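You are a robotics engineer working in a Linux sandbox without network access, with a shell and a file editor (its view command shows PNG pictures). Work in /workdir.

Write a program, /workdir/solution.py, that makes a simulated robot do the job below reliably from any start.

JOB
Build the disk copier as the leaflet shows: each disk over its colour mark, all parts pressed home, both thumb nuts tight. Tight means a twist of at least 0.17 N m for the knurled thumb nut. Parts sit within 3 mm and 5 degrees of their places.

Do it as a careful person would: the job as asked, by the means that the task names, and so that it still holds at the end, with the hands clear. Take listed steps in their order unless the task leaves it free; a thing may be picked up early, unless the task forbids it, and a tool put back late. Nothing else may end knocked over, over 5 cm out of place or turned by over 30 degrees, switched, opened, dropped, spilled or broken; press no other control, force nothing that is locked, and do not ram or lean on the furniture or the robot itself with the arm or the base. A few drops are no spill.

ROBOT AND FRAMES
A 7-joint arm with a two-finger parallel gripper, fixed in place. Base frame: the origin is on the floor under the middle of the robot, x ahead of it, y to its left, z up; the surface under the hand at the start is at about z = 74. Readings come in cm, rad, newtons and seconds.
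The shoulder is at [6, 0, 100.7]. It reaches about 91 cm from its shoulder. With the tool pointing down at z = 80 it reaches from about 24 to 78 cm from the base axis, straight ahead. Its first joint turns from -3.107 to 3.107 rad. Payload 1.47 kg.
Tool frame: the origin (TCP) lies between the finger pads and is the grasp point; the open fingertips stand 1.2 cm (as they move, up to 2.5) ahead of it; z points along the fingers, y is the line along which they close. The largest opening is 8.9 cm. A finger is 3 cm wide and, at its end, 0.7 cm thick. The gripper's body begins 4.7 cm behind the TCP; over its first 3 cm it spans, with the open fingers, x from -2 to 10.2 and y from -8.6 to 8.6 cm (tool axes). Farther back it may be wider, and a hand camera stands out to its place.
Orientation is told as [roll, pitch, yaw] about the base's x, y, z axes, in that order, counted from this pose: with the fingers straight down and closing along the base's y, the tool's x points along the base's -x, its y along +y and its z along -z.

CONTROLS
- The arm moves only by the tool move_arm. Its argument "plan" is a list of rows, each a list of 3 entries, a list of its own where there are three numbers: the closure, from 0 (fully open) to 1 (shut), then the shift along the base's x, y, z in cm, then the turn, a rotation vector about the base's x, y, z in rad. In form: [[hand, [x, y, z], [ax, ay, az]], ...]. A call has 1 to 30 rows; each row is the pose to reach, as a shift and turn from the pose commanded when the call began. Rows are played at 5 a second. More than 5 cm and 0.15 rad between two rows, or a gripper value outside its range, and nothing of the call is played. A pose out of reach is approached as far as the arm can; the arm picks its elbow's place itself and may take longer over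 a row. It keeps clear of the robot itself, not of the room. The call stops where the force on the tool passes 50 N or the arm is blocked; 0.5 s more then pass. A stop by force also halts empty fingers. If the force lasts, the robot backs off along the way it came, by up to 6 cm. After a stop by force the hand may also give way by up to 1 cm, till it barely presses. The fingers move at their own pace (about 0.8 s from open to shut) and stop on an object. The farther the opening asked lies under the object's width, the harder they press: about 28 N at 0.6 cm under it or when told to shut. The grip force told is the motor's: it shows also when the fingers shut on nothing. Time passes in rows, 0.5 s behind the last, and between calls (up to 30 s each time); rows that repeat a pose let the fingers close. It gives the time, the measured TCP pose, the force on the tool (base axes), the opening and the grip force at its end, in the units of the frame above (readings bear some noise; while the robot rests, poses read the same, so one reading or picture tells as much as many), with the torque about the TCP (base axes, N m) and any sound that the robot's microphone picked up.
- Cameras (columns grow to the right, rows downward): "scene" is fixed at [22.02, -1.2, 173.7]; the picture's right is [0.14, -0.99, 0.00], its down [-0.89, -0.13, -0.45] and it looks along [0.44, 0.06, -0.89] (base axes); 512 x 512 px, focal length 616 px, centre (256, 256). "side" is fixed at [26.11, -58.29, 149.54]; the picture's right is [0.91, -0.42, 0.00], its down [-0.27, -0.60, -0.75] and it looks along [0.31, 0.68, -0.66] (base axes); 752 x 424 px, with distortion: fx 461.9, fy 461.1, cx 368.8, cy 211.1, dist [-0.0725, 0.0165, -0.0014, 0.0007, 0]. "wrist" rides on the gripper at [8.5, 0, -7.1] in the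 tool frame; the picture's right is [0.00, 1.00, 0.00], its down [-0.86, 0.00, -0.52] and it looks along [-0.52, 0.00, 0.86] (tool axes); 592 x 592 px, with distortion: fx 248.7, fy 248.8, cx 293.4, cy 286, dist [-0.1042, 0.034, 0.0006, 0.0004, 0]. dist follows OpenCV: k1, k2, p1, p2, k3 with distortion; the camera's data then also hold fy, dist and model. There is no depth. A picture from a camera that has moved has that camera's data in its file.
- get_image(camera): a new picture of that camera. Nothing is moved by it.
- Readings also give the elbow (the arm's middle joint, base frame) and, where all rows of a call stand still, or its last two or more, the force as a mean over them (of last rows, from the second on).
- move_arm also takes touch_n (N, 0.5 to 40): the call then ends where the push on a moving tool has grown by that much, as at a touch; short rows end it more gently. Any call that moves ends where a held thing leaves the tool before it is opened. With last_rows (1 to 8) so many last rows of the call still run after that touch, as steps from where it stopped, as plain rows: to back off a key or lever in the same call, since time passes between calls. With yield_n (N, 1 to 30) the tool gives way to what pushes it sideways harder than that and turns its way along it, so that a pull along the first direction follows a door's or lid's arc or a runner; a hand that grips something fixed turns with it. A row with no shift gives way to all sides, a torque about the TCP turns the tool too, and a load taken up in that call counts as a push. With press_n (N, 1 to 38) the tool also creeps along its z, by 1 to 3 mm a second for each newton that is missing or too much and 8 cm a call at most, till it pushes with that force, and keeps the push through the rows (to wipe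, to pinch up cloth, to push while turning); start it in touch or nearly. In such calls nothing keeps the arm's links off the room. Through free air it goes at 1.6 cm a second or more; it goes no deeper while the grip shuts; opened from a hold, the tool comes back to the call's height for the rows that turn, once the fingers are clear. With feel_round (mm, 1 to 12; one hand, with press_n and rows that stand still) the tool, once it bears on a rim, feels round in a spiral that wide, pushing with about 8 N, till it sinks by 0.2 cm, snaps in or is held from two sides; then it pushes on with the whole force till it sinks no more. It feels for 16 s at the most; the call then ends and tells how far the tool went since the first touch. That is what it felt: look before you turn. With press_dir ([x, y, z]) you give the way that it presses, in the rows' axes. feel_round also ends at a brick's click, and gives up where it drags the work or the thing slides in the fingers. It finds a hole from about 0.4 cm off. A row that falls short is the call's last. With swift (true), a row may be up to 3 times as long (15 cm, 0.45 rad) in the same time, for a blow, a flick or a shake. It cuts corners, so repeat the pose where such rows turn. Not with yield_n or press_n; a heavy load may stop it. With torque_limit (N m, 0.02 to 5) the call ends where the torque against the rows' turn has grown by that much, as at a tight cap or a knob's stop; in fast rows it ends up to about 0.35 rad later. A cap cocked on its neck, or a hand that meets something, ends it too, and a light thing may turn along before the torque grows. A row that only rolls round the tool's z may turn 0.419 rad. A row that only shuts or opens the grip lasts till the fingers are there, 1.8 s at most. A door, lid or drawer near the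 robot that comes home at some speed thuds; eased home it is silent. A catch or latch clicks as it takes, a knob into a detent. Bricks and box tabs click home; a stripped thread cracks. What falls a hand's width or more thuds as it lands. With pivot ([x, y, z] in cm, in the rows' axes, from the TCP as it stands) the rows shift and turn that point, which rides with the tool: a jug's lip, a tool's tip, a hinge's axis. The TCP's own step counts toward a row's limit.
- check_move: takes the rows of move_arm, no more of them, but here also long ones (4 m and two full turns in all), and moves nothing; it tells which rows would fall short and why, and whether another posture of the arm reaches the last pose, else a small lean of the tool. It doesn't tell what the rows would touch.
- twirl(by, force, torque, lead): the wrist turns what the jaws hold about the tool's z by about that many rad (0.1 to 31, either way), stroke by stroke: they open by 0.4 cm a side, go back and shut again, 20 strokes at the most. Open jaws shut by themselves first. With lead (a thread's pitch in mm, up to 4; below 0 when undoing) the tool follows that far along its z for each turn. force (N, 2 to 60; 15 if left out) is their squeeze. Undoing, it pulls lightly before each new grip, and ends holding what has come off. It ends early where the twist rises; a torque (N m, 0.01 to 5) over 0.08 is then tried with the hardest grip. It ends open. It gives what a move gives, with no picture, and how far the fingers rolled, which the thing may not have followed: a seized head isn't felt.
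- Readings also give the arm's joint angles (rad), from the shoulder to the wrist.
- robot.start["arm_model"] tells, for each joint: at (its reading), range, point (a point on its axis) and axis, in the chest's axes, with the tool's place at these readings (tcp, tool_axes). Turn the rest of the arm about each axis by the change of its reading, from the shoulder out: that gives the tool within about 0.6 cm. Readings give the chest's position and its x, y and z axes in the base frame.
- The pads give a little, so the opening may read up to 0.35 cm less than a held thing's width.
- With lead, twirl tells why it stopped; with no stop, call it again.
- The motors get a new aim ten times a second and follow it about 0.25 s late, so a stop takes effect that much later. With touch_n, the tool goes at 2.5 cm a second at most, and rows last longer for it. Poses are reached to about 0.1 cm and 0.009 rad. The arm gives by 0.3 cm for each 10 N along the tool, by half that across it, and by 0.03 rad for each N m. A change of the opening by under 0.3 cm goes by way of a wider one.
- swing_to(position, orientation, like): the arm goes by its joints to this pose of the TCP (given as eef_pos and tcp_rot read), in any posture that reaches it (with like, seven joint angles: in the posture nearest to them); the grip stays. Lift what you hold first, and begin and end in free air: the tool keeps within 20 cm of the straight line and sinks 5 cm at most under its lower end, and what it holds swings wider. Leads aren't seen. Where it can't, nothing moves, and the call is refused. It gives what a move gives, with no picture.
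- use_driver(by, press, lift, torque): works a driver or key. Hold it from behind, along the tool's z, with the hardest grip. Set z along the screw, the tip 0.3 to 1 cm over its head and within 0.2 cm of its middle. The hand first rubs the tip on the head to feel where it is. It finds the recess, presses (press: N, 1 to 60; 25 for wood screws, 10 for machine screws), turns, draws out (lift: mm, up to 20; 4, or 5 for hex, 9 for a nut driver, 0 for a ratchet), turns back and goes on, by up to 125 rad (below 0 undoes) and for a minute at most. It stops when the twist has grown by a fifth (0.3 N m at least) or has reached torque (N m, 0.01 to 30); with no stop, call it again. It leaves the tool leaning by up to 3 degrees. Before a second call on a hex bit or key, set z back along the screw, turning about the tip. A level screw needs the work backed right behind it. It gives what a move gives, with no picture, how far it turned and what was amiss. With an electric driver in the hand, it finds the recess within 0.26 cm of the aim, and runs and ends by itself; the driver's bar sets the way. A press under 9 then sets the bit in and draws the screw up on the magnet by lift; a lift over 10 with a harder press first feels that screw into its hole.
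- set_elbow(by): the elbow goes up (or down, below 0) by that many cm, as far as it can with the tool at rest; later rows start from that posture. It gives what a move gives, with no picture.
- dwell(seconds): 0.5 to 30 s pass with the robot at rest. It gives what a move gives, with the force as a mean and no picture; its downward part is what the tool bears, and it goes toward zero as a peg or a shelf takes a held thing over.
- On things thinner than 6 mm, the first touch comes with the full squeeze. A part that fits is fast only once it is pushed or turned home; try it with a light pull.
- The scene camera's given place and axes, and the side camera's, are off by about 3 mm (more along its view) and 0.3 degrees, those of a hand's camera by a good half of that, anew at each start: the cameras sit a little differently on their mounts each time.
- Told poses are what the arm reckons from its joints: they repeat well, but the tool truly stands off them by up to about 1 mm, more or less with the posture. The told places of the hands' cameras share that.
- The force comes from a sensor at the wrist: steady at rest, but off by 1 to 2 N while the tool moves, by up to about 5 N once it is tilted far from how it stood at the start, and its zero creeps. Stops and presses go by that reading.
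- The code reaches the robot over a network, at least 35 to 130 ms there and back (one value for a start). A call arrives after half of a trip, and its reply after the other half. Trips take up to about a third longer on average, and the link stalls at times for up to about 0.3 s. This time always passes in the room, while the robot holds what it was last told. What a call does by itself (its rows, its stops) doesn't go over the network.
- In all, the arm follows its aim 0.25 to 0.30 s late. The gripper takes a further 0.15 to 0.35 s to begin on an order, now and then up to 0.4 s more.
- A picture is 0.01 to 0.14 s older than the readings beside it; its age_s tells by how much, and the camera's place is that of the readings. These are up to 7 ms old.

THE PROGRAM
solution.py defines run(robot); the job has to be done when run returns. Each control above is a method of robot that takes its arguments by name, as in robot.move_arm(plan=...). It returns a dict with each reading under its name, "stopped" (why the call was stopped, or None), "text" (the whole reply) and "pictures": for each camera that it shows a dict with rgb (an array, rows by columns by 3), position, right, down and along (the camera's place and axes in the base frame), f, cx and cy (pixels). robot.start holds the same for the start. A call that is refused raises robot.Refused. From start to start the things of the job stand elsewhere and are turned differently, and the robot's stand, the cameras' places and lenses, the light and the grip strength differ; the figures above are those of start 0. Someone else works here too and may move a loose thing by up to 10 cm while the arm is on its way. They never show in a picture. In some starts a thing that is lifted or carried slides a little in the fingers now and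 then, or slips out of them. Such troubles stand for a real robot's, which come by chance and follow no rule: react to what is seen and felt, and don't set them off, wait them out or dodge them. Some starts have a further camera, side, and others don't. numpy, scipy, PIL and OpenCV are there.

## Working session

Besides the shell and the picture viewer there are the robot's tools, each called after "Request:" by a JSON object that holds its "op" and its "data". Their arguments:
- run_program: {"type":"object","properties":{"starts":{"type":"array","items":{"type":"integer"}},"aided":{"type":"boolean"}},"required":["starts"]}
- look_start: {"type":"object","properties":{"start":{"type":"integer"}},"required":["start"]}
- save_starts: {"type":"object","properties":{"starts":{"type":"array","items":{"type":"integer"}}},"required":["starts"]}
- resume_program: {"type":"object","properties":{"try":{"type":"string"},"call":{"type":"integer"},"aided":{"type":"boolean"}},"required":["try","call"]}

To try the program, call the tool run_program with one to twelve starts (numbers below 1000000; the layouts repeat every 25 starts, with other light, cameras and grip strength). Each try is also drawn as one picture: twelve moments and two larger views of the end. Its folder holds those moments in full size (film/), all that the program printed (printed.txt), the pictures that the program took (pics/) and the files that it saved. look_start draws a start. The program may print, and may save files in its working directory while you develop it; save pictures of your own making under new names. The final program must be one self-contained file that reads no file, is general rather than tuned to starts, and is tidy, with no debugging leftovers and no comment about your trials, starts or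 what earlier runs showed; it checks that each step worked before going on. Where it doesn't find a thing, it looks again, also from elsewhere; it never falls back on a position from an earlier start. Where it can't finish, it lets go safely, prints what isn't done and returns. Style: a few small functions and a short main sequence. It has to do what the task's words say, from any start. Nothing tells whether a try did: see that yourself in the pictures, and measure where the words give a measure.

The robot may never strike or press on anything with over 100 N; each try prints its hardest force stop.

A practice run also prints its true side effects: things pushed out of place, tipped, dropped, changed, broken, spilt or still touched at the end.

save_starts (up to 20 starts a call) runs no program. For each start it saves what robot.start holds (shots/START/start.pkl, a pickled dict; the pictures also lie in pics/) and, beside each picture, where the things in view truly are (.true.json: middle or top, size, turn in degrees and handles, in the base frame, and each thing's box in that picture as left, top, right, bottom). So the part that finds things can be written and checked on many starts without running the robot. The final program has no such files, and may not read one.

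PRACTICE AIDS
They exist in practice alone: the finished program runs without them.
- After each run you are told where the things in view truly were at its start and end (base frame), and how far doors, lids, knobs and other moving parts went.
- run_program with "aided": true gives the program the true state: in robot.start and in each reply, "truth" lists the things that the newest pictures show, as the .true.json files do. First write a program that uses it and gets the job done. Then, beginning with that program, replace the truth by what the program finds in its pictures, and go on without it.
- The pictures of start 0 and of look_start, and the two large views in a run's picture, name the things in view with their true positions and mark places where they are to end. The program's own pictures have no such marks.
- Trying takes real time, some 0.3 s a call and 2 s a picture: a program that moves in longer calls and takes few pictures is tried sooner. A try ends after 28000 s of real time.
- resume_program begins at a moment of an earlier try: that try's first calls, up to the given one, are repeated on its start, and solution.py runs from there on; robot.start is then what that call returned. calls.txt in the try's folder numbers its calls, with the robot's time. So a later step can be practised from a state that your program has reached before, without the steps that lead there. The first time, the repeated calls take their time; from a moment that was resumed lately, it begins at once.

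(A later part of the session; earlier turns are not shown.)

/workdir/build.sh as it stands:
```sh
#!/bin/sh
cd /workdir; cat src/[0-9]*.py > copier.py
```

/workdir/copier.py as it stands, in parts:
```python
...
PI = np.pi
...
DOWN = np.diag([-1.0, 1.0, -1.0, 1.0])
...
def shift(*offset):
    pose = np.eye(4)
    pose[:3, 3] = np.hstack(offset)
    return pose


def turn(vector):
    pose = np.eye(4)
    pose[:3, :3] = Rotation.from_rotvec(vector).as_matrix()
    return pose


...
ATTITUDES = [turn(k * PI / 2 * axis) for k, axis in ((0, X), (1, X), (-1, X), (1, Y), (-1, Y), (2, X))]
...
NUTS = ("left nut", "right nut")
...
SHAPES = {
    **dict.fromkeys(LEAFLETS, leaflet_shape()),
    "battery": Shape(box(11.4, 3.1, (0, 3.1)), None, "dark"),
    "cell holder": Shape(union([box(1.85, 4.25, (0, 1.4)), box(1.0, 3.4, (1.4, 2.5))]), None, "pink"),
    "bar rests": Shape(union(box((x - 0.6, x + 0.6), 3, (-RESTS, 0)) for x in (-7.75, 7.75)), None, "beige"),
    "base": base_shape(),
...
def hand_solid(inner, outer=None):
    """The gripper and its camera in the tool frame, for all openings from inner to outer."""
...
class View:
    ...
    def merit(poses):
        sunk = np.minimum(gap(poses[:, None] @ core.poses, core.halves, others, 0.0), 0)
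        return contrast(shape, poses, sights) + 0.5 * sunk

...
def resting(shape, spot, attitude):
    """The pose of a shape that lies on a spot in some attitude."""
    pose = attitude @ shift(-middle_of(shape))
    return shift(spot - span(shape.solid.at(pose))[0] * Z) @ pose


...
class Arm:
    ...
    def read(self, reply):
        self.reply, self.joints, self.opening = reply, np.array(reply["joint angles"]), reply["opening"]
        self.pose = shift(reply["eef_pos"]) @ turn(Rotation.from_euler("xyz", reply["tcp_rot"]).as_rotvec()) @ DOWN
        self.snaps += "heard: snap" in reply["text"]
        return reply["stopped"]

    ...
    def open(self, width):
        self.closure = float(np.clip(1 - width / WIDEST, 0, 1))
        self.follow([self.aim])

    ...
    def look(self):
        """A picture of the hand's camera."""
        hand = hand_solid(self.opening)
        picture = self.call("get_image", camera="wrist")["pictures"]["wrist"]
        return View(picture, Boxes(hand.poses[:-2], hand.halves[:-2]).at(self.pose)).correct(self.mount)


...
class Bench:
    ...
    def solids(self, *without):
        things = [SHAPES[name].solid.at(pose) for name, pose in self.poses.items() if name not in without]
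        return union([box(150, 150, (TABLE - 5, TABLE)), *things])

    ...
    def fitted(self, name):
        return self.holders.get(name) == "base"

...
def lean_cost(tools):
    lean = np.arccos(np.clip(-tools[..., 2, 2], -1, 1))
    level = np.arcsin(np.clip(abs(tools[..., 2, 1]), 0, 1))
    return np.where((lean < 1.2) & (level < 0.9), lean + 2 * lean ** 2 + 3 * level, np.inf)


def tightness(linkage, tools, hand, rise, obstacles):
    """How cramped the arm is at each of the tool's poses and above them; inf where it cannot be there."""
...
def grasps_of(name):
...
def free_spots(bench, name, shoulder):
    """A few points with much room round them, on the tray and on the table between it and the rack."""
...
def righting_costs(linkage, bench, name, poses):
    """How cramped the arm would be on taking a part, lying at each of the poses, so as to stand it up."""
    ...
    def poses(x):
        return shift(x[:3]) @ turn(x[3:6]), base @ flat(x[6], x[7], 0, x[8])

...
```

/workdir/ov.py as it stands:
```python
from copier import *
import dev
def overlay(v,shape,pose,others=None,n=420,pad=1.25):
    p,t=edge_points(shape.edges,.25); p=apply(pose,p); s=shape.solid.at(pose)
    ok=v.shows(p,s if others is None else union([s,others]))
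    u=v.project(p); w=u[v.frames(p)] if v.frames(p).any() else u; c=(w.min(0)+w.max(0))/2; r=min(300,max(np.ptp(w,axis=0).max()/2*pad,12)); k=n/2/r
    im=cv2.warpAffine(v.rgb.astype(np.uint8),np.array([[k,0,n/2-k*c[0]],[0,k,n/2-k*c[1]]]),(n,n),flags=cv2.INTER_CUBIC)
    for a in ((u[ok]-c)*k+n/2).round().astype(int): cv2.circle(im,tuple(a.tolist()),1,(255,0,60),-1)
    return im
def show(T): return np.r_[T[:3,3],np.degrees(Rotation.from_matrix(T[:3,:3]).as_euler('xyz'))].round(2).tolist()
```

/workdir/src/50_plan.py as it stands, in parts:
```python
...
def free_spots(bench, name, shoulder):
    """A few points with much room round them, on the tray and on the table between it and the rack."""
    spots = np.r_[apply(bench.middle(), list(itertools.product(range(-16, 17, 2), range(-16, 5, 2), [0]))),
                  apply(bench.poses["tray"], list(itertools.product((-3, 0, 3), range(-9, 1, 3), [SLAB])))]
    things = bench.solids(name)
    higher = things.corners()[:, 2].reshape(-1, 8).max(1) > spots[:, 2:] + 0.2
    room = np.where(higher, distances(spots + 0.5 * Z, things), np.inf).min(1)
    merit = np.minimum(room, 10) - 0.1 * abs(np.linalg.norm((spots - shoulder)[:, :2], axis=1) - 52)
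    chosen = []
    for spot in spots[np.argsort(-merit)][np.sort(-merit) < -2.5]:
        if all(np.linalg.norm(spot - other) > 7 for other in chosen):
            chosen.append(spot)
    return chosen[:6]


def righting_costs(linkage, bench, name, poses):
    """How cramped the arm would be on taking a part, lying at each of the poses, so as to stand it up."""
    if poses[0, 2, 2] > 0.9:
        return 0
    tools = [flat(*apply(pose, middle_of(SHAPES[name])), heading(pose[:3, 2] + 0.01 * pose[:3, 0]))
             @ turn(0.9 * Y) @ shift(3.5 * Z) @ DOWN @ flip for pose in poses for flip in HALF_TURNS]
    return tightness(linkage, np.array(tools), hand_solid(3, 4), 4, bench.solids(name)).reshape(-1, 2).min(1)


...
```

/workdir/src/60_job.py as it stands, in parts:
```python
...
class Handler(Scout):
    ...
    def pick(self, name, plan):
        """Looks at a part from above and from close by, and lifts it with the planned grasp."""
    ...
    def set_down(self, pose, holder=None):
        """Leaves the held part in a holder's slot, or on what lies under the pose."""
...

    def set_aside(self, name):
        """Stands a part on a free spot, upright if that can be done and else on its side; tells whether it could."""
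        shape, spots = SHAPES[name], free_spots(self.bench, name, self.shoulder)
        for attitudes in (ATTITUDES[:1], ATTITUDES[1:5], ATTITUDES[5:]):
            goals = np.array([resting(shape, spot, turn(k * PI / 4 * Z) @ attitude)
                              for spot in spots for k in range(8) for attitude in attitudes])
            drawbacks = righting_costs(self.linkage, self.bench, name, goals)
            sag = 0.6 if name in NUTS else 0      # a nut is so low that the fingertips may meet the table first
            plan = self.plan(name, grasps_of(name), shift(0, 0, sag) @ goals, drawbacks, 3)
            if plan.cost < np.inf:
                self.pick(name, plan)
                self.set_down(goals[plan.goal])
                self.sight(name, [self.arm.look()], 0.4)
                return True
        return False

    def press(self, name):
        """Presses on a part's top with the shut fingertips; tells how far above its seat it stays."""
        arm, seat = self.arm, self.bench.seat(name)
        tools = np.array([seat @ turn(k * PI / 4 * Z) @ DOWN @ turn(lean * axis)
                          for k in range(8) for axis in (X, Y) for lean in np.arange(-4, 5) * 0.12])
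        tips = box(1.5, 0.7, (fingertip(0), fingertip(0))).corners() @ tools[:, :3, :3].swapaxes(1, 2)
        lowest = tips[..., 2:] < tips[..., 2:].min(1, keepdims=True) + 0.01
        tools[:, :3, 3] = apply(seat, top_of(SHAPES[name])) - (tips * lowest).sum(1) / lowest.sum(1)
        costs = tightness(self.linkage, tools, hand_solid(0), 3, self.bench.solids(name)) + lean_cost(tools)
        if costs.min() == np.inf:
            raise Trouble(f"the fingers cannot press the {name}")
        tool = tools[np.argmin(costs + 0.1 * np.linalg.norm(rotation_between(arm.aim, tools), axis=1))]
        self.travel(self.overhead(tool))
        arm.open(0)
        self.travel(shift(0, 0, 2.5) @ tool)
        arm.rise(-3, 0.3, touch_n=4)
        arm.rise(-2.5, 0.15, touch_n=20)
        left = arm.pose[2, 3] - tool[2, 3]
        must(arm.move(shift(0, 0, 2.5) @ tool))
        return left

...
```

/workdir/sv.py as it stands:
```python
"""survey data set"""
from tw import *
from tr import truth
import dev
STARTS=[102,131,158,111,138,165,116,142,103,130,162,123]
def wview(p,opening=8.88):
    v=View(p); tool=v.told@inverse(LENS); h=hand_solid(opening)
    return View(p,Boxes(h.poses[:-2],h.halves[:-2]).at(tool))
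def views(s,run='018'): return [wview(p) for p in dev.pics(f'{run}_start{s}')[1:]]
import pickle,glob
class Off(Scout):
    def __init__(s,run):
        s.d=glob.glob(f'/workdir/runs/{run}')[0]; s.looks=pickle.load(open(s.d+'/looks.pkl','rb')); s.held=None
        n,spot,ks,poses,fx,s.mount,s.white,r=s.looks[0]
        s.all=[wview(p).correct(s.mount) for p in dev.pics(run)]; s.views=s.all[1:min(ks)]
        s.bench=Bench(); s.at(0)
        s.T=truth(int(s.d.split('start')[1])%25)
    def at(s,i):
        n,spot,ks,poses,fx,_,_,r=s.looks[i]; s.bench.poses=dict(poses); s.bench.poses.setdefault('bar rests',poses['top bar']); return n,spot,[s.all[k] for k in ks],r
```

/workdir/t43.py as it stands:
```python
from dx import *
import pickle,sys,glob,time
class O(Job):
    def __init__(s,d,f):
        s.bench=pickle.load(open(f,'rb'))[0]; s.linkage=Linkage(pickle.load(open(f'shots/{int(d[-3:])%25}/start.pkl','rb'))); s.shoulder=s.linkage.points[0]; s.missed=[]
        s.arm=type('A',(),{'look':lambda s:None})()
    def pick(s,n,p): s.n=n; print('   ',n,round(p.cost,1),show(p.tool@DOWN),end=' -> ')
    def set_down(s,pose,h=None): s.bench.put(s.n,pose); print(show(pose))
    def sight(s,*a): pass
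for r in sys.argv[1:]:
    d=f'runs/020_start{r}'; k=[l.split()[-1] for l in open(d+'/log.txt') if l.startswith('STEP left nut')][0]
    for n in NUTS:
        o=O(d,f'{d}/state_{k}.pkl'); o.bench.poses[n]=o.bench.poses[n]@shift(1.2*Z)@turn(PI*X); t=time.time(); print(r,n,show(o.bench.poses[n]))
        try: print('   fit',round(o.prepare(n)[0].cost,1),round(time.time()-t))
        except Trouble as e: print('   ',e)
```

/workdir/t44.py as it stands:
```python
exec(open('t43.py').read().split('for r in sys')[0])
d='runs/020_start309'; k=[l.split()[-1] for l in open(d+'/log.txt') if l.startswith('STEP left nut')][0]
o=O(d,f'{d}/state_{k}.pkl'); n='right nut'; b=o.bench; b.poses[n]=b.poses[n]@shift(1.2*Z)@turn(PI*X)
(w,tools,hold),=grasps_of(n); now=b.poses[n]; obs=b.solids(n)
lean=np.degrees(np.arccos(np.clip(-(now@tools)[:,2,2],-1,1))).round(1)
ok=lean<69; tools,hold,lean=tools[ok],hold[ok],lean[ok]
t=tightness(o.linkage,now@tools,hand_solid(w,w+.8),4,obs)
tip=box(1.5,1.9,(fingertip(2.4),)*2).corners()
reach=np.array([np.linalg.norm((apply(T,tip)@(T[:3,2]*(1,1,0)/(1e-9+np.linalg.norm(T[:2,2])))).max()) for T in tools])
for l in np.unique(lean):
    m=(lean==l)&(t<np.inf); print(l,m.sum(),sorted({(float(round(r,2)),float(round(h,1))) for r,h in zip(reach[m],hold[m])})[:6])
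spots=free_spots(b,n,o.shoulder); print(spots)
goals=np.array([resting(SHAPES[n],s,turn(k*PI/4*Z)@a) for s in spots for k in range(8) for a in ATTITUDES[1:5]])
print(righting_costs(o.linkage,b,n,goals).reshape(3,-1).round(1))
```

```bash
cd /workdir && cat src/55_scout*
```

```text
# ---------------------------------------------------------------- looking round

HIGH = 31      # a height of the tool over the table at which it clears all that stands there


def viewpoint(target, distance, yaw, lean=0.0):
    """The tool's pose from which the hand's camera has a point in the middle of its picture."""
    return shift(target) @ turn(yaw * Z) @ DOWN @ turn(lean * Y) @ shift(-apply(LENS, distance * Z))


def solve_mount(views, fits, base):
    """The camera's offset and the one pose of the base that agree best with its poses in the views."""
    points = np.array(list(itertools.product((-11, -4, 4, 11), (-4.5, 4.5), (0, 3))) + [(-12, 0, 13), (12, 0, 13)])
    seen = [view.project(apply(pose, points)) for view, pose in zip(views, fits)]

    def poses(x):
        return shift(x[:3]) @ turn(x[3:6]), base @ flat(x[6], x[7], 0, x[8])

    def errors(x):
        mount, pose = poses(x)
        misses = [view.correct(mount).project(apply(pose, points)) - pixels for view, pixels in zip(views, seen)]
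        return np.r_[np.ravel(misses), x[:3] / (0.2, 0.2, 0.5), x[3:6] / 0.004]

    return poses(optimize.least_squares(errors, np.zeros(9), loss="soft_l1", f_scale=0.5).x)


class Scout:
    """Moves the arm through free air and finds things."""

    def __init__(self, robot):
        self.arm, self.bench, self.white = Arm(robot), Bench(), None
        self.linkage = self.arm.linkage
        self.shoulder = self.linkage.points[0]
        self.held, self.grasp = None, None      # the part in the hand, and its pose in the tool frame
        scene = View(robot.start["pictures"]["scene"])
        self.centre = scene.eye + scene.pose[:3, 2] * (TABLE - scene.eye[2]) / scene.pose[2, 2]

    def carried(self):
        hand = hand_solid(self.arm.opening)
        return union([hand, SHAPES[self.held].solid.at(self.grasp)]) if self.held else hand

    def travel(self, pose):
        must(self.arm.follow(plan_way(self.linkage, self.arm.aim, pose, self.carried(), self.bench.solids(self.held))))
        self.arm.settle()

    def overhead(self, pose):
        """The tool's pose raised till all that it carries is higher than the posts."""
        lowest = span(self.carried().at(pose))[0]
        return raised(self.linkage, pose, pose[2, 3] + TABLE + STUD_TOP + 1.5 - lowest)

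    def look_round(self, target, distance, sides, *without):
        """Views of a point from some sides, told from the way out from the robot, as far as the arm gets there."""
        views, hand, obstacles = [], self.carried(), self.bench.solids(self.held)
        ways = sorted(itertools.product((1, 1.25, 1.5), (0, -0.3, 0.3), (0, 0.25, 0.5, -0.25, -0.45)),
                      key=lambda way: 2 * way[0] + 0.5 * abs(way[1]) + abs(way[2]))
        for side in heading(target - self.shoulder) + np.array(sides):
            poses = np.array([viewpoint(target, k * distance, side + yaw, lean) for k, yaw, lean in ways])
            eyes = (poses @ LENS)[:, :3, 3]
            clear = ray_hits(eyes, target - eyes, self.bench.solids(self.held, *without)) > 0.93
            joints, margins = self.linkage.solve(poses)
            room = np.minimum(gap(poses[:, None] @ hand.poses, hand.halves, obstacles, 3),
                              gap(self.linkage.link_poses(joints), self.linkage.links.halves, obstacles, 3))
            for pose in poses[clear & (margins > 0.1) & (room > 2.9)][:1]:
                self.travel(pose)
                views.append(self.arm.look())
        return views

    def sweep(self, radius):
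        """Views from an arc high over the place that the scene camera looks at."""
        views = []
        for angle in heading(self.centre - self.shoulder) + 0.3 * np.arange(-3, 4):
            self.travel(flat(*self.shoulder[:2], TABLE + HIGH, angle) @ flat(radius, 0, 0, PI / 2) @ DOWN)
            views.append(self.arm.look())
        self.white = white_of(views)
        return views

    def sights(self, colour, views, *without):
        """The views with their layers for a colour; what is known and is no mere floor is left out of them."""
        covers = [SHAPES[name].solid.at(pose) for name, pose in self.bench.poses.items()
                  if name not in ("rack", "tray", "top bar", "bar rests", *without)]
        return [(view, colour_layers(view, colour, self.white, covers)) for view in views]

    def colour_order(self, views, places, *without):
        """For each of the disks' colours the place that has it, and how clearly they show."""
        table = np.array([colour_at(places, self.sights(colour, views, *without)).mean(1) for colour in DISK_COLOURS])
        order = optimize.linear_sum_assignment(-table)[1]
        return order, table[range(6), order].mean()

    def refit(self, name, views, doubt, searches=(1.0, 0.3)):
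        if self.held:
            self.bench.poses[self.held] = self.arm.pose @ self.grasp
        return fit(SHAPES[name], self.bench.poses[name], views, self.bench.solids(name), doubt, searches=searches)

    def confirm(self, name, views, doubt):
        """Corrects a thing's pose from the views; it is trouble if they do not show it there."""
        match = self.refit(name, views, doubt)
        if match.share < 0.35:
            raise Trouble(f"the {name} is not where it was")
        self.bench.correct(name, match.pose)

    def sight(self, name, views, slack):
        """Corrects a part's pose from the views, by way of the rack or tray if it stands in one."""
        holder = self.bench.holders.get(name)
        if holder in ("rack", "tray"):
            self.confirm(holder, views, loose(slack, 0.05 * slack, 0.001))
            self.confirm(name, views, loose(0.05, 0.002, 0.01, 0.005))
        else:
            self.confirm(name, views, loose(slack, 0.15 * slack))

    def find_standing(self, name, views, centre, reach, floor=TABLE, part=None):
        """The two ways round in which a large flat thing, or a part of it, may stand where its colour shows."""
        shape = SHAPES[name] if part is None else SHAPES[name]._replace(solid=part)
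        points = lattice(centre, reach, [floor - centre[2, 3] + 2 * shape.solid.halves[0, 2]], 1.0)
        pose, merit = search(shape, self.sights(shape.colour, views), points, self.bench.solids(name), shift(floor * Z))
        if merit < 0.35:
            raise Trouble(f"the {name} was not found")
        middle = shape.solid.poses[0]
        return [pose @ middle @ half @ inverse(middle) for half in HALF_TURNS]

    def find_holders(self, views):
        """Finds the tray and the rack, and what stands in their slots."""
        bench, dots = self.bench, np.outer(np.linspace(-0.5, 0.5, 5), Y)
        stick = apply(SLOTS["boot stick"][1], top_of(SHAPES["boot stick"]) + dots)[None]
        tabs = np.array([apply(slot, top_of(SHAPES["red disk"]) + dots) for slot in DISK_SLOTS])
        purple = self.sights("purple", views)
        bench.put("tray", max(self.find_standing("tray", views, shift(self.centre), 55),
                              key=lambda pose: colour_at(apply(pose, stick), purple).mean()))
        bench.put("rack", max(self.find_standing("rack", views, shift(self.centre), 55, part=RACK_FRONT),
                              key=lambda pose: self.colour_order(views, apply(pose, tabs))[1]))
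        for name in ("tray", "rack"):
            self.confirm(name, views, loose(0.6, 0.04, 0.001))
        order, clearness = self.colour_order(views, apply(bench.poses["rack"], tabs))
        if clearness < 0.35:
            raise Trouble("the disks were not found")
        disks = {f"{colour} disk": ("rack", DISK_SLOTS[k]) for colour, k in zip(DISK_COLOURS, order)}
        bench.slots.update({**SLOTS, **disks})
        for name in bench.slots:
            bench.put(name, *bench.home(name))

    def find_base(self, views):
        fits = [fit(SHAPES["base"], pose, views, self.bench.solids("base"), loose(0.6, 0.04, 0.001))
                for pose in self.find_standing("base", views, self.bench.middle(), 30)]
        best = max(fits, key=lambda match: match.share + self.colour_order(views, apply(match.pose, MARKS))[1])
        self.bench.put("base", best.pose)

    def find_bar(self, views):
        bench = self.bench
        bench.put("top bar", self.find_standing("top bar", views, bench.middle(), 30, TABLE + RESTS)[0])
        self.confirm("top bar", views, loose(0.6, 0.04))
        bench.put("bar rests", bench.poses["top bar"])
        bench.slots["top bar"] = ("bar rests", np.eye(4))

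    def find_others(self, names, views):
        """Finds things that are no part of the job, where they are there, so as to keep clear of them."""
        middle = self.bench.middle()
        for name in names:
            shape = SHAPES[name]
            if name in LEAFLETS:
                points, yaws = lattice(middle, 75, [13], 1.5), heading(middle[:3, 0]) + np.array([-0.3, 0.3])
            else:
                points, yaws = lattice(middle @ shift(50, 0, 0), 22, [1.5], 0.7), (-PI, PI)
            pose, merit = search(shape, self.sights(shape.colour, views), points, self.bench.solids(), shift(TABLE * Z), yaws)
            if merit > (0.35 if name in LEAFLETS else 0.25):
                self.bench.put(name, pose)

    def calibrate(self):
        """Finds how the hand's camera sits on its mount, from views of the base all round."""
        base = self.bench.poses["base"]
        views = self.look_round(apply(base, 3 * Z), 28, (0.6, 1.8, 3.1, 4.3, 5.5), "base")
        fits = [self.refit("base", [view], loose(0.5, 0.03, 0.3, 0.01)) for view in views]
        clear = [(view, match.pose) for view, match in zip(views, fits) if match.share > 0.4]
        if len(clear) < 3:
            raise Trouble("the base does not show clearly")
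        self.arm.mount, self.bench.poses["base"] = solve_mount(*zip(*clear), base)
        return views

    def guess(self, name, views, barred):
        """The point at which a loose part most likely lies; the bar, on which a dark part hardly shows, gets a search of its own."""
        shape, bar, others = SHAPES[name], self.bench.poses["bar rests"], union([self.bench.solids(), *barred])
        sights = self.sights(shape.colour, views)
        found = [search(shape, sights, lattice(self.bench.middle() @ shift(12, -4, 0), (43, 32), (0.7, 1.7, 2.7), 0.7), others)]
        if name == "power module":
            found.append(search(shape, sights, lattice(bar, (13, 2.4), [1.5], 0.3), others, shift(0, 0, bar[2, 3] + 0.6)))
        return apply(max(found, key=lambda entry: entry[1])[0], middle_of(shape))

    def identify(self, names, spot, views):
        """Which of some parts of one colour lies at a spot, and how; None if none of them does."""
        sights, solids = self.sights(SHAPES[names[0]].colour, views), self.bench.solids()
        starts = lattice(shift(spot + 0.6 * Z), 0.7, [0], 0.7).reshape(-1, 3)
        floors = np.unique((starts[:, 2] - ray_hits(starts, -Z, solids)).round(1))
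        found = {name: locate(SHAPES[name], spot, sights, solids, floors) for name in names}
        best = max(found, key=lambda name: found[name][0])
        return (best, found[best][1]) if found[best][0] > 1.25 else None

    def find_loose(self, names, views):
        """Finds parts that lie about, by their colours in the views, and makes sure of each from close by."""
        missing, barred = list(names), [cylinder(24, (TABLE - 5, TABLE + HIGH))]
        while missing and len(barred) < 7:
            shape = SHAPES[missing[0]]
            spot = self.guess(missing[0], views, barred)
            close = self.look_round(spot, 17 + shape.solid.halves.max(), (0.8, 2.4, 3.9, 5.5))
            alike = [name for name in missing if SHAPES[name].colour == shape.colour and name != NUTS[NUTS[0] in missing]]
            found = self.identify(alike, spot, close) if close else None
            if found:
                self.bench.put(*found)
                missing.remove(found[0])
            else:
                barred.append(box(1.5, 1.5, 5).at(shift(spot)))
                views = close + self.overview()
        if missing:
            raise Trouble(f"the {missing[0]} was not found")

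    def overview(self):
        """Views of the whole bench from above."""
        places = apply(self.bench.middle(), [(-4, -12, 0), (-4, 10, 0), (16, 10, 0), (36, 12, 0), (36, -12, 0), (16, -14, 0)])
        return [view for k, place in enumerate(places) for view in self.look_round(place + 3 * Z, 32, [(0.7, -0.7)[k % 2]])]

    def find_parts(self, views):
        """Finds anew the loose parts that are not yet fitted; the fan may stand in a slot of the tray."""
        bench, slot = self.bench, self.bench.poses["tray"] @ FAN_SLOT
        names = [name for name in LOOSE if not bench.fitted(name)]
        bench.forget(*names)
        if "fan" in names and colour_at(lattice(slot, (0, 2), (3, 4, 5), 1), self.sights("black", views)).mean() > 0.55:
            bench.put("fan", slot, "tray")
        self.find_loose([name for name in names if name not in bench.poses], views)

    def read_marks(self, views):
        order, clearness = self.colour_order(views, apply(self.bench.poses["base"], MARKS), "base")
        if clearness < 0.3:
            raise Trouble("the colour marks do not show")
        for colour, k in zip(DISK_COLOURS, order):
            self.bench.seats[f"{colour} disk"] = SEATS[f"{colour} disk"]._replace(x=DISK_X[k])

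    def survey(self, radius):
        """Finds all the things of the job."""
        self.arm.open(WIDEST)
        self.travel(raised(self.linkage, self.arm.aim, TABLE + HIGH))
        self.bench = Bench()
        views = self.sweep(radius)
        for find in (self.find_holders, self.find_bar, self.find_base):
            find(views)
        self.find_others(LEAFLETS, views)
        close = self.calibrate()
        self.read_marks(close)
        views = [view.correct(self.arm.mount) for view in views + close] + self.overview()
        for name in ("tray", "rack", "top bar"):
            self.confirm(name, views, loose(0.3, 0.02, 0.001))
        self.find_others(("battery", "cell holder"), views)
        self.find_parts(views)

    def get_bearings(self):
        """Surveys the bench, and again from elsewhere if something is not found."""
        for radius in (56, 50, 61):
            try:
                return self.survey(radius)
            except Trouble as trouble:
                print(f"Looking again: {trouble}.")
        raise Trouble("the things of the job were not all found")

    def find_moved(self, name, views):
        """Makes sure of a large thing's pose, and looks for it round about if it is not there."""
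        shape, was = SHAPES[name], self.bench.poses[name]
        if self.refit(name, views, loose(0.5, 0.03, 0.001)).share < 0.35:
            inside = [other for other, holder in self.bench.holders.items() if holder == name]
            points = lattice(was, 14, [2 * shape.solid.halves[0, 2]], 1.0)
            sights, others = self.sights(shape.colour, views, name, *inside), self.bench.solids(name, *inside)
            self.bench.correct(name, search(shape, sights, points, others, was, (-0.8, 0.8))[0])
        self.confirm(name, views, loose(0.6, 0.04, 0.001))

    def stands_at(self, name, pose, holder):
        """Looks from several sides whether a part is at a pose, or near it, and notes it there if so."""
        self.bench.put(name, pose, holder)
        views = self.look_round(apply(pose, top_of(SHAPES[name])), 22, (0.8, 2.4, 3.9, 5.5), name)
        match = self.refit(name, views, loose(0.15, 0.02, 0.4, 0.02))
        if match.share > 0.45:
            self.bench.put(name, match.pose, holder)
        else:
            self.bench.forget(name)
        return match.share > 0.45

    def look_again(self, name):
        """Finds out where things are now, and a part that has given trouble above all."""
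        bench, views = self.bench, self.overview()
        for large in ("base", "tray", "rack"):
            self.find_moved(large, views)
        places = [(bench.seat(name), "base")] + ([] if name in LOOSE else [bench.home(name)])
        found = any(self.stands_at(name, *place) for place in places)
        self.find_parts(views)
        if not found and name not in LOOSE:
            self.find_loose([name], views)
```

```bash
cd /workdir && ./build.sh && time python t43.py 309 && python t44.py 2>&1 | tail -40
```

```text
309 left nut [46.97, -0.88, 75.2, 180.0, -0.0, -177.25]
    the fingers cannot get at the left nut
309 right nut [62.3, -24.57, 77.0, 180.0, -0.0, 90.03]
    the fingers cannot get at the right nut
0.0 270 [(0.0, 4.3), (0.0, 4.5), (0.0, 4.6), (0.0, 4.7), (0.0, 5.1), (0.0, 5.2)]
7.5 475 [(0.39, 6.8), (0.42, 5.6), (0.69, 6.6), (0.71, 5.4), (0.99, 6.4), (1.01, 5.2)]
15.0 330 [(0.65, 7.0), (0.94, 6.8), (1.19, 6.4), (1.43, 6.2), (1.48, 5.2), (1.67, 6.3)]
22.5 183 [(1.34, 6.2), (1.58, 6.5), (1.81, 6.6), (1.88, 5.3), (2.08, 6.8), (2.16, 5.5)]
30.0 124 [(1.46, 6.6), (1.67, 6.8), (1.93, 6.9), (2.03, 5.5), (2.19, 7.1), (2.29, 5.7)]
37.5 100 [(1.51, 6.1), (1.75, 6.2), (1.87, 5.2), (1.99, 6.4), (2.11, 5.4), (2.23, 4.6)]
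45.0 58 [(1.55, 7.1), (1.76, 7.3), (1.9, 5.8), (2.05, 4.9), (2.05, 8.1), (2.19, 6.3)]
52.5 33 [(1.33, 8.9), (1.52, 9.1), (1.68, 6.8), (1.76, 8.1), (1.83, 5.4), (1.92, 6.3)]
60.0 21 [(1.26, 7.1), (1.43, 5.3), (1.46, 8.2), (1.63, 6.3), (1.81, 5.4), (2.02, 5.5)]
67.5 12 [(1.0, 7.0), (1.15, 10.3), (1.18, 5.3), (1.33, 7.6), (1.52, 6.4), (1.75, 5.3)]
[array([ 53.258, -27.621,  75.793]), array([ 62.258, -27.632,  75.795]), array([65.955,  0.588, 74.   ]), array([ 46.102, -11.655,  74.   ]), array([45.883,  6.344, 74.   ]), array([63.833, 10.563, 74.   ])]
[[0.1 inf inf inf inf inf inf 0.  inf inf inf 0.  inf 0.  inf inf inf 0.  inf inf inf inf 0.  inf inf inf 0.  inf 0.  inf inf inf inf inf inf inf inf inf inf
  0.  inf inf inf inf inf 0.  inf inf inf inf inf inf inf inf 0.  inf inf inf inf inf 0.  inf inf inf]
 [inf 0.  inf inf inf inf inf inf inf inf 0.  inf inf inf inf inf 0.  inf inf inf inf inf inf inf inf inf inf 0.  inf inf inf inf 0.  inf inf inf inf inf inf
  0.  inf inf inf 0.  inf 0.  inf inf inf 0.  inf inf inf inf 0.  inf inf inf 0.  inf 0.  inf inf inf]
 [inf 0.  inf inf inf 0.  inf inf inf inf 0.  inf inf inf 0.  inf 0.  inf inf inf 0.  inf inf inf inf inf inf 0.  inf inf inf 0.  inf 0.5 inf inf inf inf inf
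  inf inf inf 0.4 inf inf inf inf inf 0.4 inf inf inf inf inf inf inf inf inf inf 0.4 inf inf inf inf]]
real	0m25.470s
user	0m21.898s
sys	0m1.022s
```

```bash
cd /workdir && cat > t45.py <<'EOF'
exec(open('t43.py').read().split('for r in sys')[0])
d='runs/020_start309'; k=[l.split()[-1] for l in open(d+'/log.txt') if l.startswith('STEP left nut')][0]
for n in NUTS:
    o=O(d,f'{d}/state_{k}.pkl'); b=o.bench; b.poses[n]=b.poses[n]@shift(1.2*Z)@turn(PI*X)
    for m in b.poses:
        if not b.fitted(m) and 'leaf' not in m: print(m,show(b.poses[m]))
    (w,tools,hold),=grasps_of(n); now=b.poses[n]; obs=b.solids(n)
    lean=np.degrees(np.arccos(np.clip(-(now@tools)[:,2,2],-1,1))).round(1)
    ok=lean<69; tools,hold,lean=tools[ok],hold[ok],lean[ok]
    t=tightness(o.linkage,now@tools,hand_solid(w,w+.8),4,obs)
    print({float(l):int(((lean==l)&(t<np.inf)).sum()) for l in np.unique(lean)})
    tools,lean=tools[t<np.inf],lean[t<np.inf]
    spots=free_spots(b,n,o.shoulder)
    for name,att in (('up',ATTITUDES[:1]),('side',ATTITUDES[1:5]),('down',ATTITUDES[5:])):
        goals=np.array([resting(SHAPES[n],s,turn(k*PI/4*Z)@a) for s in spots for k in range(8) for a in att])
        dr=righting_costs(o.linkage,b,n,goals)+np.zeros(len(goals))
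        g=shift(0,0,.6)@goals
        lc=lean_cost(g@tools[:,None])
        i,j=np.nonzero((lc+dr)<np.inf)
        print(name,'goals ok',(dr<np.inf).sum(),'of',len(dr),'pairs',len(i),'without drawbacks',(lc<np.inf).sum())
        if len(i):
            sel=RANDOM.permutation(len(i))[:3000]; i,j=i[sel],j[sel]
            c=tightness(o.linkage,g[j]@tools[i],hand_solid(w,w+.5),3,obs); print('   feasible',(c<np.inf).sum(),'of',len(c), sorted(set(lean[i][c<np.inf])))
EOF
python t45.py
```

```text
tray [62.26, -24.63, 74.0, 0.01, 0.09, -90.07]
rack [61.7, 21.71, 74.0, 0.11, 0.02, -89.63]
base [55.72, -2.39, 74.0, -0.01, -0.04, -87.21]
bar rests [69.69, -0.75, 75.22, -0.01, 0.0, 89.98]
battery [53.62, -56.28, 74.0, 0.0, 0.0, 91.3]
cell holder [53.54, -38.81, 74.0, 0.0, 0.0, -89.76]
left nut [46.97, -0.88, 75.2, 180.0, -0.0, -177.25]
right nut [62.3, -24.57, 75.8, -0.0, -0.0, 90.03]
{0.0: 12, 7.5: 35, 15.0: 15, 22.5: 9, 30.0: 22, 37.5: 22, 45.0: 24, 52.5: 18, 60.0: 14, 67.5: 14}
up goals ok 48 of 48 pairs 0 without drawbacks 0
side goals ok 35 of 192 pairs 971 without drawbacks 5472
   feasible 0 of 971 []
down goals ok 0 of 48 pairs 0 without drawbacks 8880
tray [62.26, -24.63, 74.0, 0.01, 0.09, -90.07]
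rack [61.7, 21.71, 74.0, 0.11, 0.02, -89.63]
base [55.72, -2.39, 74.0, -0.01, -0.04, -87.21]
bar rests [69.69, -0.75, 75.22, -0.01, 0.0, 89.98]
battery [53.62, -56.28, 74.0, 0.0, 0.0, 91.3]
cell holder [53.54, -38.81, 74.0, 0.0, 0.0, -89.76]
left nut [46.97, -0.88, 74.0, -0.0, -0.0, -177.25]
right nut [62.3, -24.57, 77.0, 180.0, -0.0, 90.03]
{0.0: 270, 7.5: 475, 15.0: 330, 22.5: 183, 30.0: 124, 37.5: 100, 45.0: 58, 52.5: 33, 60.0: 21, 67.5: 12}
up goals ok 48 of 48 pairs 0 without drawbacks 0
side goals ok 36 of 192 pairs 3726 without drawbacks 19872
   feasible 0 of 3000 []
down goals ok 0 of 48 pairs 0 without drawbacks 77088
```

```bash
cd /workdir && python - <<'EOF'
import re
p='src/60_job.py'; s=open(p).read()
old=s[s.index("    def set_aside(self, name):"):s.index("    def press(self, name):")]
new='''    def set_aside(self, name):
        """Stands a part on a free spot, upright if that can be done and else on its side; tells whether it could."""
        shape, spots = SHAPES[name], free_spots(self.bench, name, self.shoulder)
        spins = shape.alike[:3 if name in NUTS else 1]
        sag = 0.6 if name in NUTS else 0      # a nut is so low that the fingertips may meet the table first
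        for attitudes in (ATTITUDES[:1], ATTITUDES[1:5], ATTITUDES[5:]):
            goals = np.array([resting(shape, spot, turn(k * PI / 4 * Z) @ attitude @ spin)
                              for spot in spots for k in range(8) for attitude in attitudes for spin in spins])
            drawbacks = righting_costs(self.linkage, self.bench, name, goals)
            goals, drawbacks = goals[drawbacks < np.inf], drawbacks[drawbacks < np.inf]
            plan = self.plan(name, grasps_of(name), shift(0, 0, sag) @ goals, drawbacks, 3)
            if plan.cost < np.inf:
                self.pick(name, plan)
                self.set_down(goals[plan.goal])
                self.sight(name, [self.arm.look()], 0.4)
                return True
        return False

'''
s=s.replace(old,new); open(p,'w').write(s)
p='src/50_plan.py'; s=open(p).read()
s=s.replace("""    if poses[0, 2, 2] > 0.9:
        return 0
""","""    if poses[0, 2, 2] > 0.9:
        return np.zeros(len(poses))
""").replace("turn(0.9 * Y) @ shift(3.5 * Z) @ DOWN","turn(0.9 * Y) @ shift(4 * Z) @ DOWN")
s=s.replace("""    for spot in spots[np.argsort(-merit)][np.sort(-merit) < -2.5]:
        if all(np.linalg.norm(spot - other) > 7 for other in chosen):
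            chosen.append(spot)
""","""    for k in np.argsort(-merit):
        if not chosen or merit[k] > 2.5 and np.linalg.norm(spots[k] - chosen, axis=1).min() > 7:
            chosen.append(spots[k])
""")
open(p,'w').write(s)
EOF
./build.sh; time python t43.py 300 306 309 311 315 316
```

```text
300 left nut [57.49, -25.52, 77.0, 180.0, -0.0, -26.9]
    left nut 11.0 [-0.76, 1.32, -1.55, -180.0, -60.0, 120.0] -> [51.16, -3.4, 75.19, 90.0, 30.0, -0.0]
    left nut 10.8 [-0.84, 1.45, 2.56, -0.0, -22.5, -60.0] -> [58.45, -21.96, 75.8, 0.0, 0.0, -150.0]
   fit 2.0 31
300 right nut [47.32, 4.17, 75.21, 180.0, 0.0, -164.75]
    right nut 11.0 [-0.76, 1.32, -1.55, -180.0, -60.0, 120.0] -> [47.5, 7.0, 75.19, 90.0, 30.0, 180.0]
    right nut 11.0 [-0.93, 1.61, 2.24, 0.0, 67.5, 120.0] -> [48.9, -2.3, 74.0, 0.0, 0.0, 150.0]
   fit 2.0 30
306 left nut [-17.77, -54.36, 77.01, -180.0, 0.0, 69.3]
    left nut 11.0 [0.76, -1.32, -1.55, 180.0, -60.0, -60.0] -> [-22.3, -48.65, 76.99, -90.0, -30.0, 45.0]
    left nut 10.8 [0.84, -1.45, 2.56, 0.0, -22.5, 120.0] -> [-22.72, -48.22, 75.8, 0.0, 0.0, -120.0]
   fit 2.0 28
306 right nut [-27.61, -41.3, 75.2, 180.0, 0.0, -134.72]
    right nut 11.3 [0.0, 1.52, -1.55, -180.0, -60.0, 90.0] -> [-22.3, -48.65, 76.91, 90.0, 0.0, -135.0]
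    right nut 10.9 [0.0, 1.68, 2.56, 0.0, -22.5, -90.0] -> [-22.76, -57.22, 75.8, 0.0, 0.0, 90.0]
   fit 2.0 30
309 left nut [46.97, -0.88, 75.2, 180.0, -0.0, -177.25]
    left nut 11.7 [0.78, -1.35, -1.24, 180.0, -67.5, -60.0] -> [53.68, -27.2, 76.98, -90.0, -30.0, 135.0]
    left nut 10.8 [0.84, -1.45, 2.56, 0.0, -22.5, 120.0] -> [53.26, -27.62, 75.79, 0.0, 0.0, -30.0]
   fit 2.0 32
309 right nut [62.3, -24.57, 77.0, 180.0, -0.0, 90.03]
    right nut 11.0 [-1.32, -0.76, -1.55, 180.0, -60.0, -150.0] -> [62.68, -27.21, 76.98, -90.0, 60.0, 135.0]
    right nut 10.9 [-1.45, -0.84, 2.56, -0.0, -22.5, 30.0] -> [62.26, -27.63, 75.79, 0.0, 0.0, 60.0]
   fit 2.0 27
311 left nut [47.55, -24.69, 77.01, 180.0, -0.0, -5.91]
    left nut 11.0 [-0.76, 1.32, -1.55, -180.0, -60.0, 120.0] -> [51.2, -26.83, 76.99, 90.0, 30.0, 180.0]
    left nut 11.0 [-0.93, 1.61, 2.24, 0.0, 67.5, 120.0] -> [44.22, -12.21, 74.0, 0.0, 0.0, 150.0]
   fit 2.0 29
311 right nut [61.72, -15.59, 75.19, -180.0, 0.0, 156.14]
    right nut 11.9 [-0.0, -1.52, -1.55, -180.0, -60.0, -90.0] -> [60.49, -24.87, 76.91, -90.0, 0.0, 0.0]
    right nut 11.6 [-0.0, -1.98, 1.96, 0.0, 67.5, -90.0] -> [64.27, -0.3, 74.0, 0.0, 0.0, 0.0]
   fit 2.0 35
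315 left nut [-4.13, -43.28, 75.2, 180.0, -0.0, 0.11]
    left nut 11.0 [-1.32, -0.76, -1.55, 180.0, -60.0, -150.0] -> [-17.08, -47.9, 76.98, -90.0, 60.0, -135.0]
    left nut 11.0 [-1.61, -0.93, 2.24, 0.0, 67.5, -150.0] -> [-4.03, -43.33, 74.0, 0.0, 0.0, -45.0]
   fit 2.0 28
315 right nut [-4.08, -51.33, 75.2, -180.0, 0.0, -135.07]
    right nut 11.6 [0.76, 1.32, -1.55, 180.0, -60.0, 60.0] -> [-17.08, -47.9, 76.98, 90.0, -30.0, 45.0]
    right nut 11.0 [0.93, 1.61, 2.24, 0.0, 67.5, 60.0] -> [3.97, -61.33, 74.0, 0.0, 0.0, 90.0]
   fit 2.0 28
316 left nut [54.34, -16.4, 77.0, 180.0, 0.0, 76.73]
    left nut 10.9 [-1.32, -0.76, -1.55, 180.0, -60.0, -150.0] -> [57.57, -17.14, 76.98, -90.0, 60.0, -45.0]
    left nut 11.0 [-1.61, -0.93, 2.24, 0.0, 67.5, -150.0] -> [47.35, -2.35, 74.0, 0.0, 0.0, 60.0]
   fit 2.0 34
316 right nut [64.09, -10.88, 77.0, -180.0, 0.0, -45.15]
    right nut 11.0 [0.76, 1.32, -1.55, 180.0, -60.0, 60.0] -> [49.87, -9.65, 75.19, 90.0, -30.0, -45.0]
    right nut 11.0 [0.93, 1.61, 2.24, 0.0, 67.5, 60.0] -> [47.35, -2.35, 74.0, 0.0, 0.0, -150.0]
   fit 2.0 33
real	6m6.537s
user	5m41.814s
sys	0m5.881s
```

```bash
cd /workdir && cat t31.py; cat st.py; cat lg.sh; cat dv.py
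```

```text
"""offline planning test of the whole sequence"""
from sv import *
from ov import show
import sys,time,pickle,copier,warnings; warnings.simplefilter('ignore')
for s in map(int,sys.argv[1:]):
    st=pickle.load(open(f'shots/{s}/start.pkl','rb'))
    j=Job(type('R',(),{'start':st})); j.bench=bench_from(truth(s)); F=j.bench.middle()
    for n,x in zip(NUTS,(-5,5)): j.bench.put(n,F@shift(x,-22,0))
    def pick(n,p): j.bench.holders[n]=None; j.held=n; j.grasp=inverse(p.tool); print('  pick',n,round(p.cost,2),show(p.tool@DOWN))
    def set_down(p,h=None): j.bench.put(j.held,p); print('  down',show(inverse(F)@p)); j.held=None
    j.pick=pick; j.set_down=set_down; j.sight=lambda *a:0; j.arm.look=lambda:0; j.lower=lambda *a:0; j.start_thread=lambda *a:0
    j.release=lambda p,h:(j.bench.put(j.held,p,h),setattr(j,'held',None))
    print('==',s)
    for n in ['power module','heat sink','fan']:
        if n not in j.bench.poses: continue
        try: j.bring(n)
        except Trouble as t: print('  TROUBLE',t)
"""pecks per step: st.py 020"""
import sys,glob,re
ds=sorted(glob.glob(f'runs/{sys.argv[1]}_*')); T={}
for d in ds:
    n=None
    for l in open(d+'/log.txt'):
        if l.startswith('STEP'): n=l[5:l.index(' call')]; T.setdefault(n,{})[d]=''
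        if not n: continue
        c=''
        if "'touch_n': 4, 'n': 11" in l: c='x' if 'stopped' in l else 'o'
        if 'snap' in l: c+='!'
        if l.startswith('slide'): c='s'
        if l.startswith('pressed'): c='P'
        if l.startswith('AGAIN'): c='A'
        if l.startswith('ASIDE'): c='a'
        if 'twirl' in l: c='T' if 'rose' in l else 't'
        if "'touch_n': 3, 'n': 1" in l and 'nut' in n: c='h' if 'stopped' in l else 'f'
        T[n][d]+=c
print(' '*13,*[d[-3:].ljust(13) for d in ds])
for n in T: print(n.ljust(13),*[T[n].get(d,'-')[:13].ljust(13) for d in ds])
#!/bin/sh
# condensed log: lg.sh run_start [from-pattern]
grep -v -e "pic wrist" -e "swing_to" -e "truth has" runs/$1*/log.txt | awk '!/move_arm \{.n.:/ || /stopped|heard/' | sed -e "s/move_arm //; s/'//g; s/press_dir: \[0, 0, -1\], //; s/; the commanded pose is now the measured one//; s/stopped in row/row/; s/the tool went since the first touch/went/; s/stops so far: [0-9]*, the hardest at [0-9]* N//; s/T   n o n e//; s/, /,/g; s/ t [0-9.]* / /" | cut -c1-330
"""dev: logging robot proxy"""
import sys,time,numpy as np
STD=('time_s','eef_pos','tcp_rot','contact_force','ft_torque','opening','grasp_force','joint angles','elbow','chest position','chest axes','mean force')
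class Log:
    def __init__(s,robot):
        s.r=robot; s.start=robot.start; s.Refused=robot.Refused; s.n=0; s.f=open('log.txt','w'); s.truth=robot.start.get('truth')
    def hook(s,t): pass
    def say(s,*a): print(*a,file=s.f,flush=True)
    def __getattr__(s,name):
        def call(**kw):
            r=getattr(s.r,name)(**kw); s.n+=1
            if r.get('truth'): s.truth=r['truth']; s.hook(s.truth)
            if name=='get_image': s.say(f'  #{s.n} pic',kw['camera']); return r
            extra=[l for l in r['text'].split('\n') if l.strip() and l.split(':')[0] not in STD and not l.startswith('joints allow')]
            k={a:b for a,b in kw.items() if a not in('plan','position','orientation','like')}
            if 'plan' in kw: k['n']=len(kw['plan']); k['d']=np.round(kw['plan'][-1][1],2).tolist()
            s.say(f'  #{s.n}',name,k,'t',r.get('time_s'),r.get('eef_pos'),'F',r.get('contact_force'),'M',r.get('ft_torque'),'o',r.get('opening'),r.get('grasp_force'),*(['J',r.get('joint angles')] if name!='move_arm' or k.get('n',0)>12 and 'touch_n' not in k else []),*[e[:260].replace('the force on the tool changed by as much as was asked; the commanded pose now lies on','touch')[:(28 if 'changed by as much' in e and 'touch_n' in kw else 400)] for e in extra])
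            return r
        return call
```

```bash
cd /workdir && ls runs/020_start300 runs/020_start300/film; ls runs | tail -20; df -h . | tail -1; du -sh runs
```

```text
runs/020_start300:
calls.txt
film
film.png
log.txt
looks.pkl
pics
printed.txt
solution.py
state_174.pkl
state_191.pkl
state_219.pkl
state_340.pkl
state_357.pkl
state_374.pkl
state_405.pkl
state_424.pkl
state_444.pkl
state_463.pkl
state_483.pkl
state_538.pkl
state_563.pkl
state_582.pkl
state_601.pkl
state_620.pkl
state_639.pkl
state_658.pkl
state_691.pkl

runs/020_start300/film:
00_0s.png
01_41s.png
02_107s.png
03_163s.png
04_235s.png
05_371s.png
06_643s.png
07_884s.png
08_1091s.png
09_1280s.png
10_1620s.png
11_1844s.png
018_start162
018_start165
019_start200
019_start202
019_start206
019_start211
019_start215
019_start217
020_start300
020_start305
020_start306
020_start309
020_start311
020_start315
020_start316
020_start317
021_start305
021_start306
021_start317
022_start306
/dev/vda        252G  3.1G   79G   4% /
1.5G	runs
```

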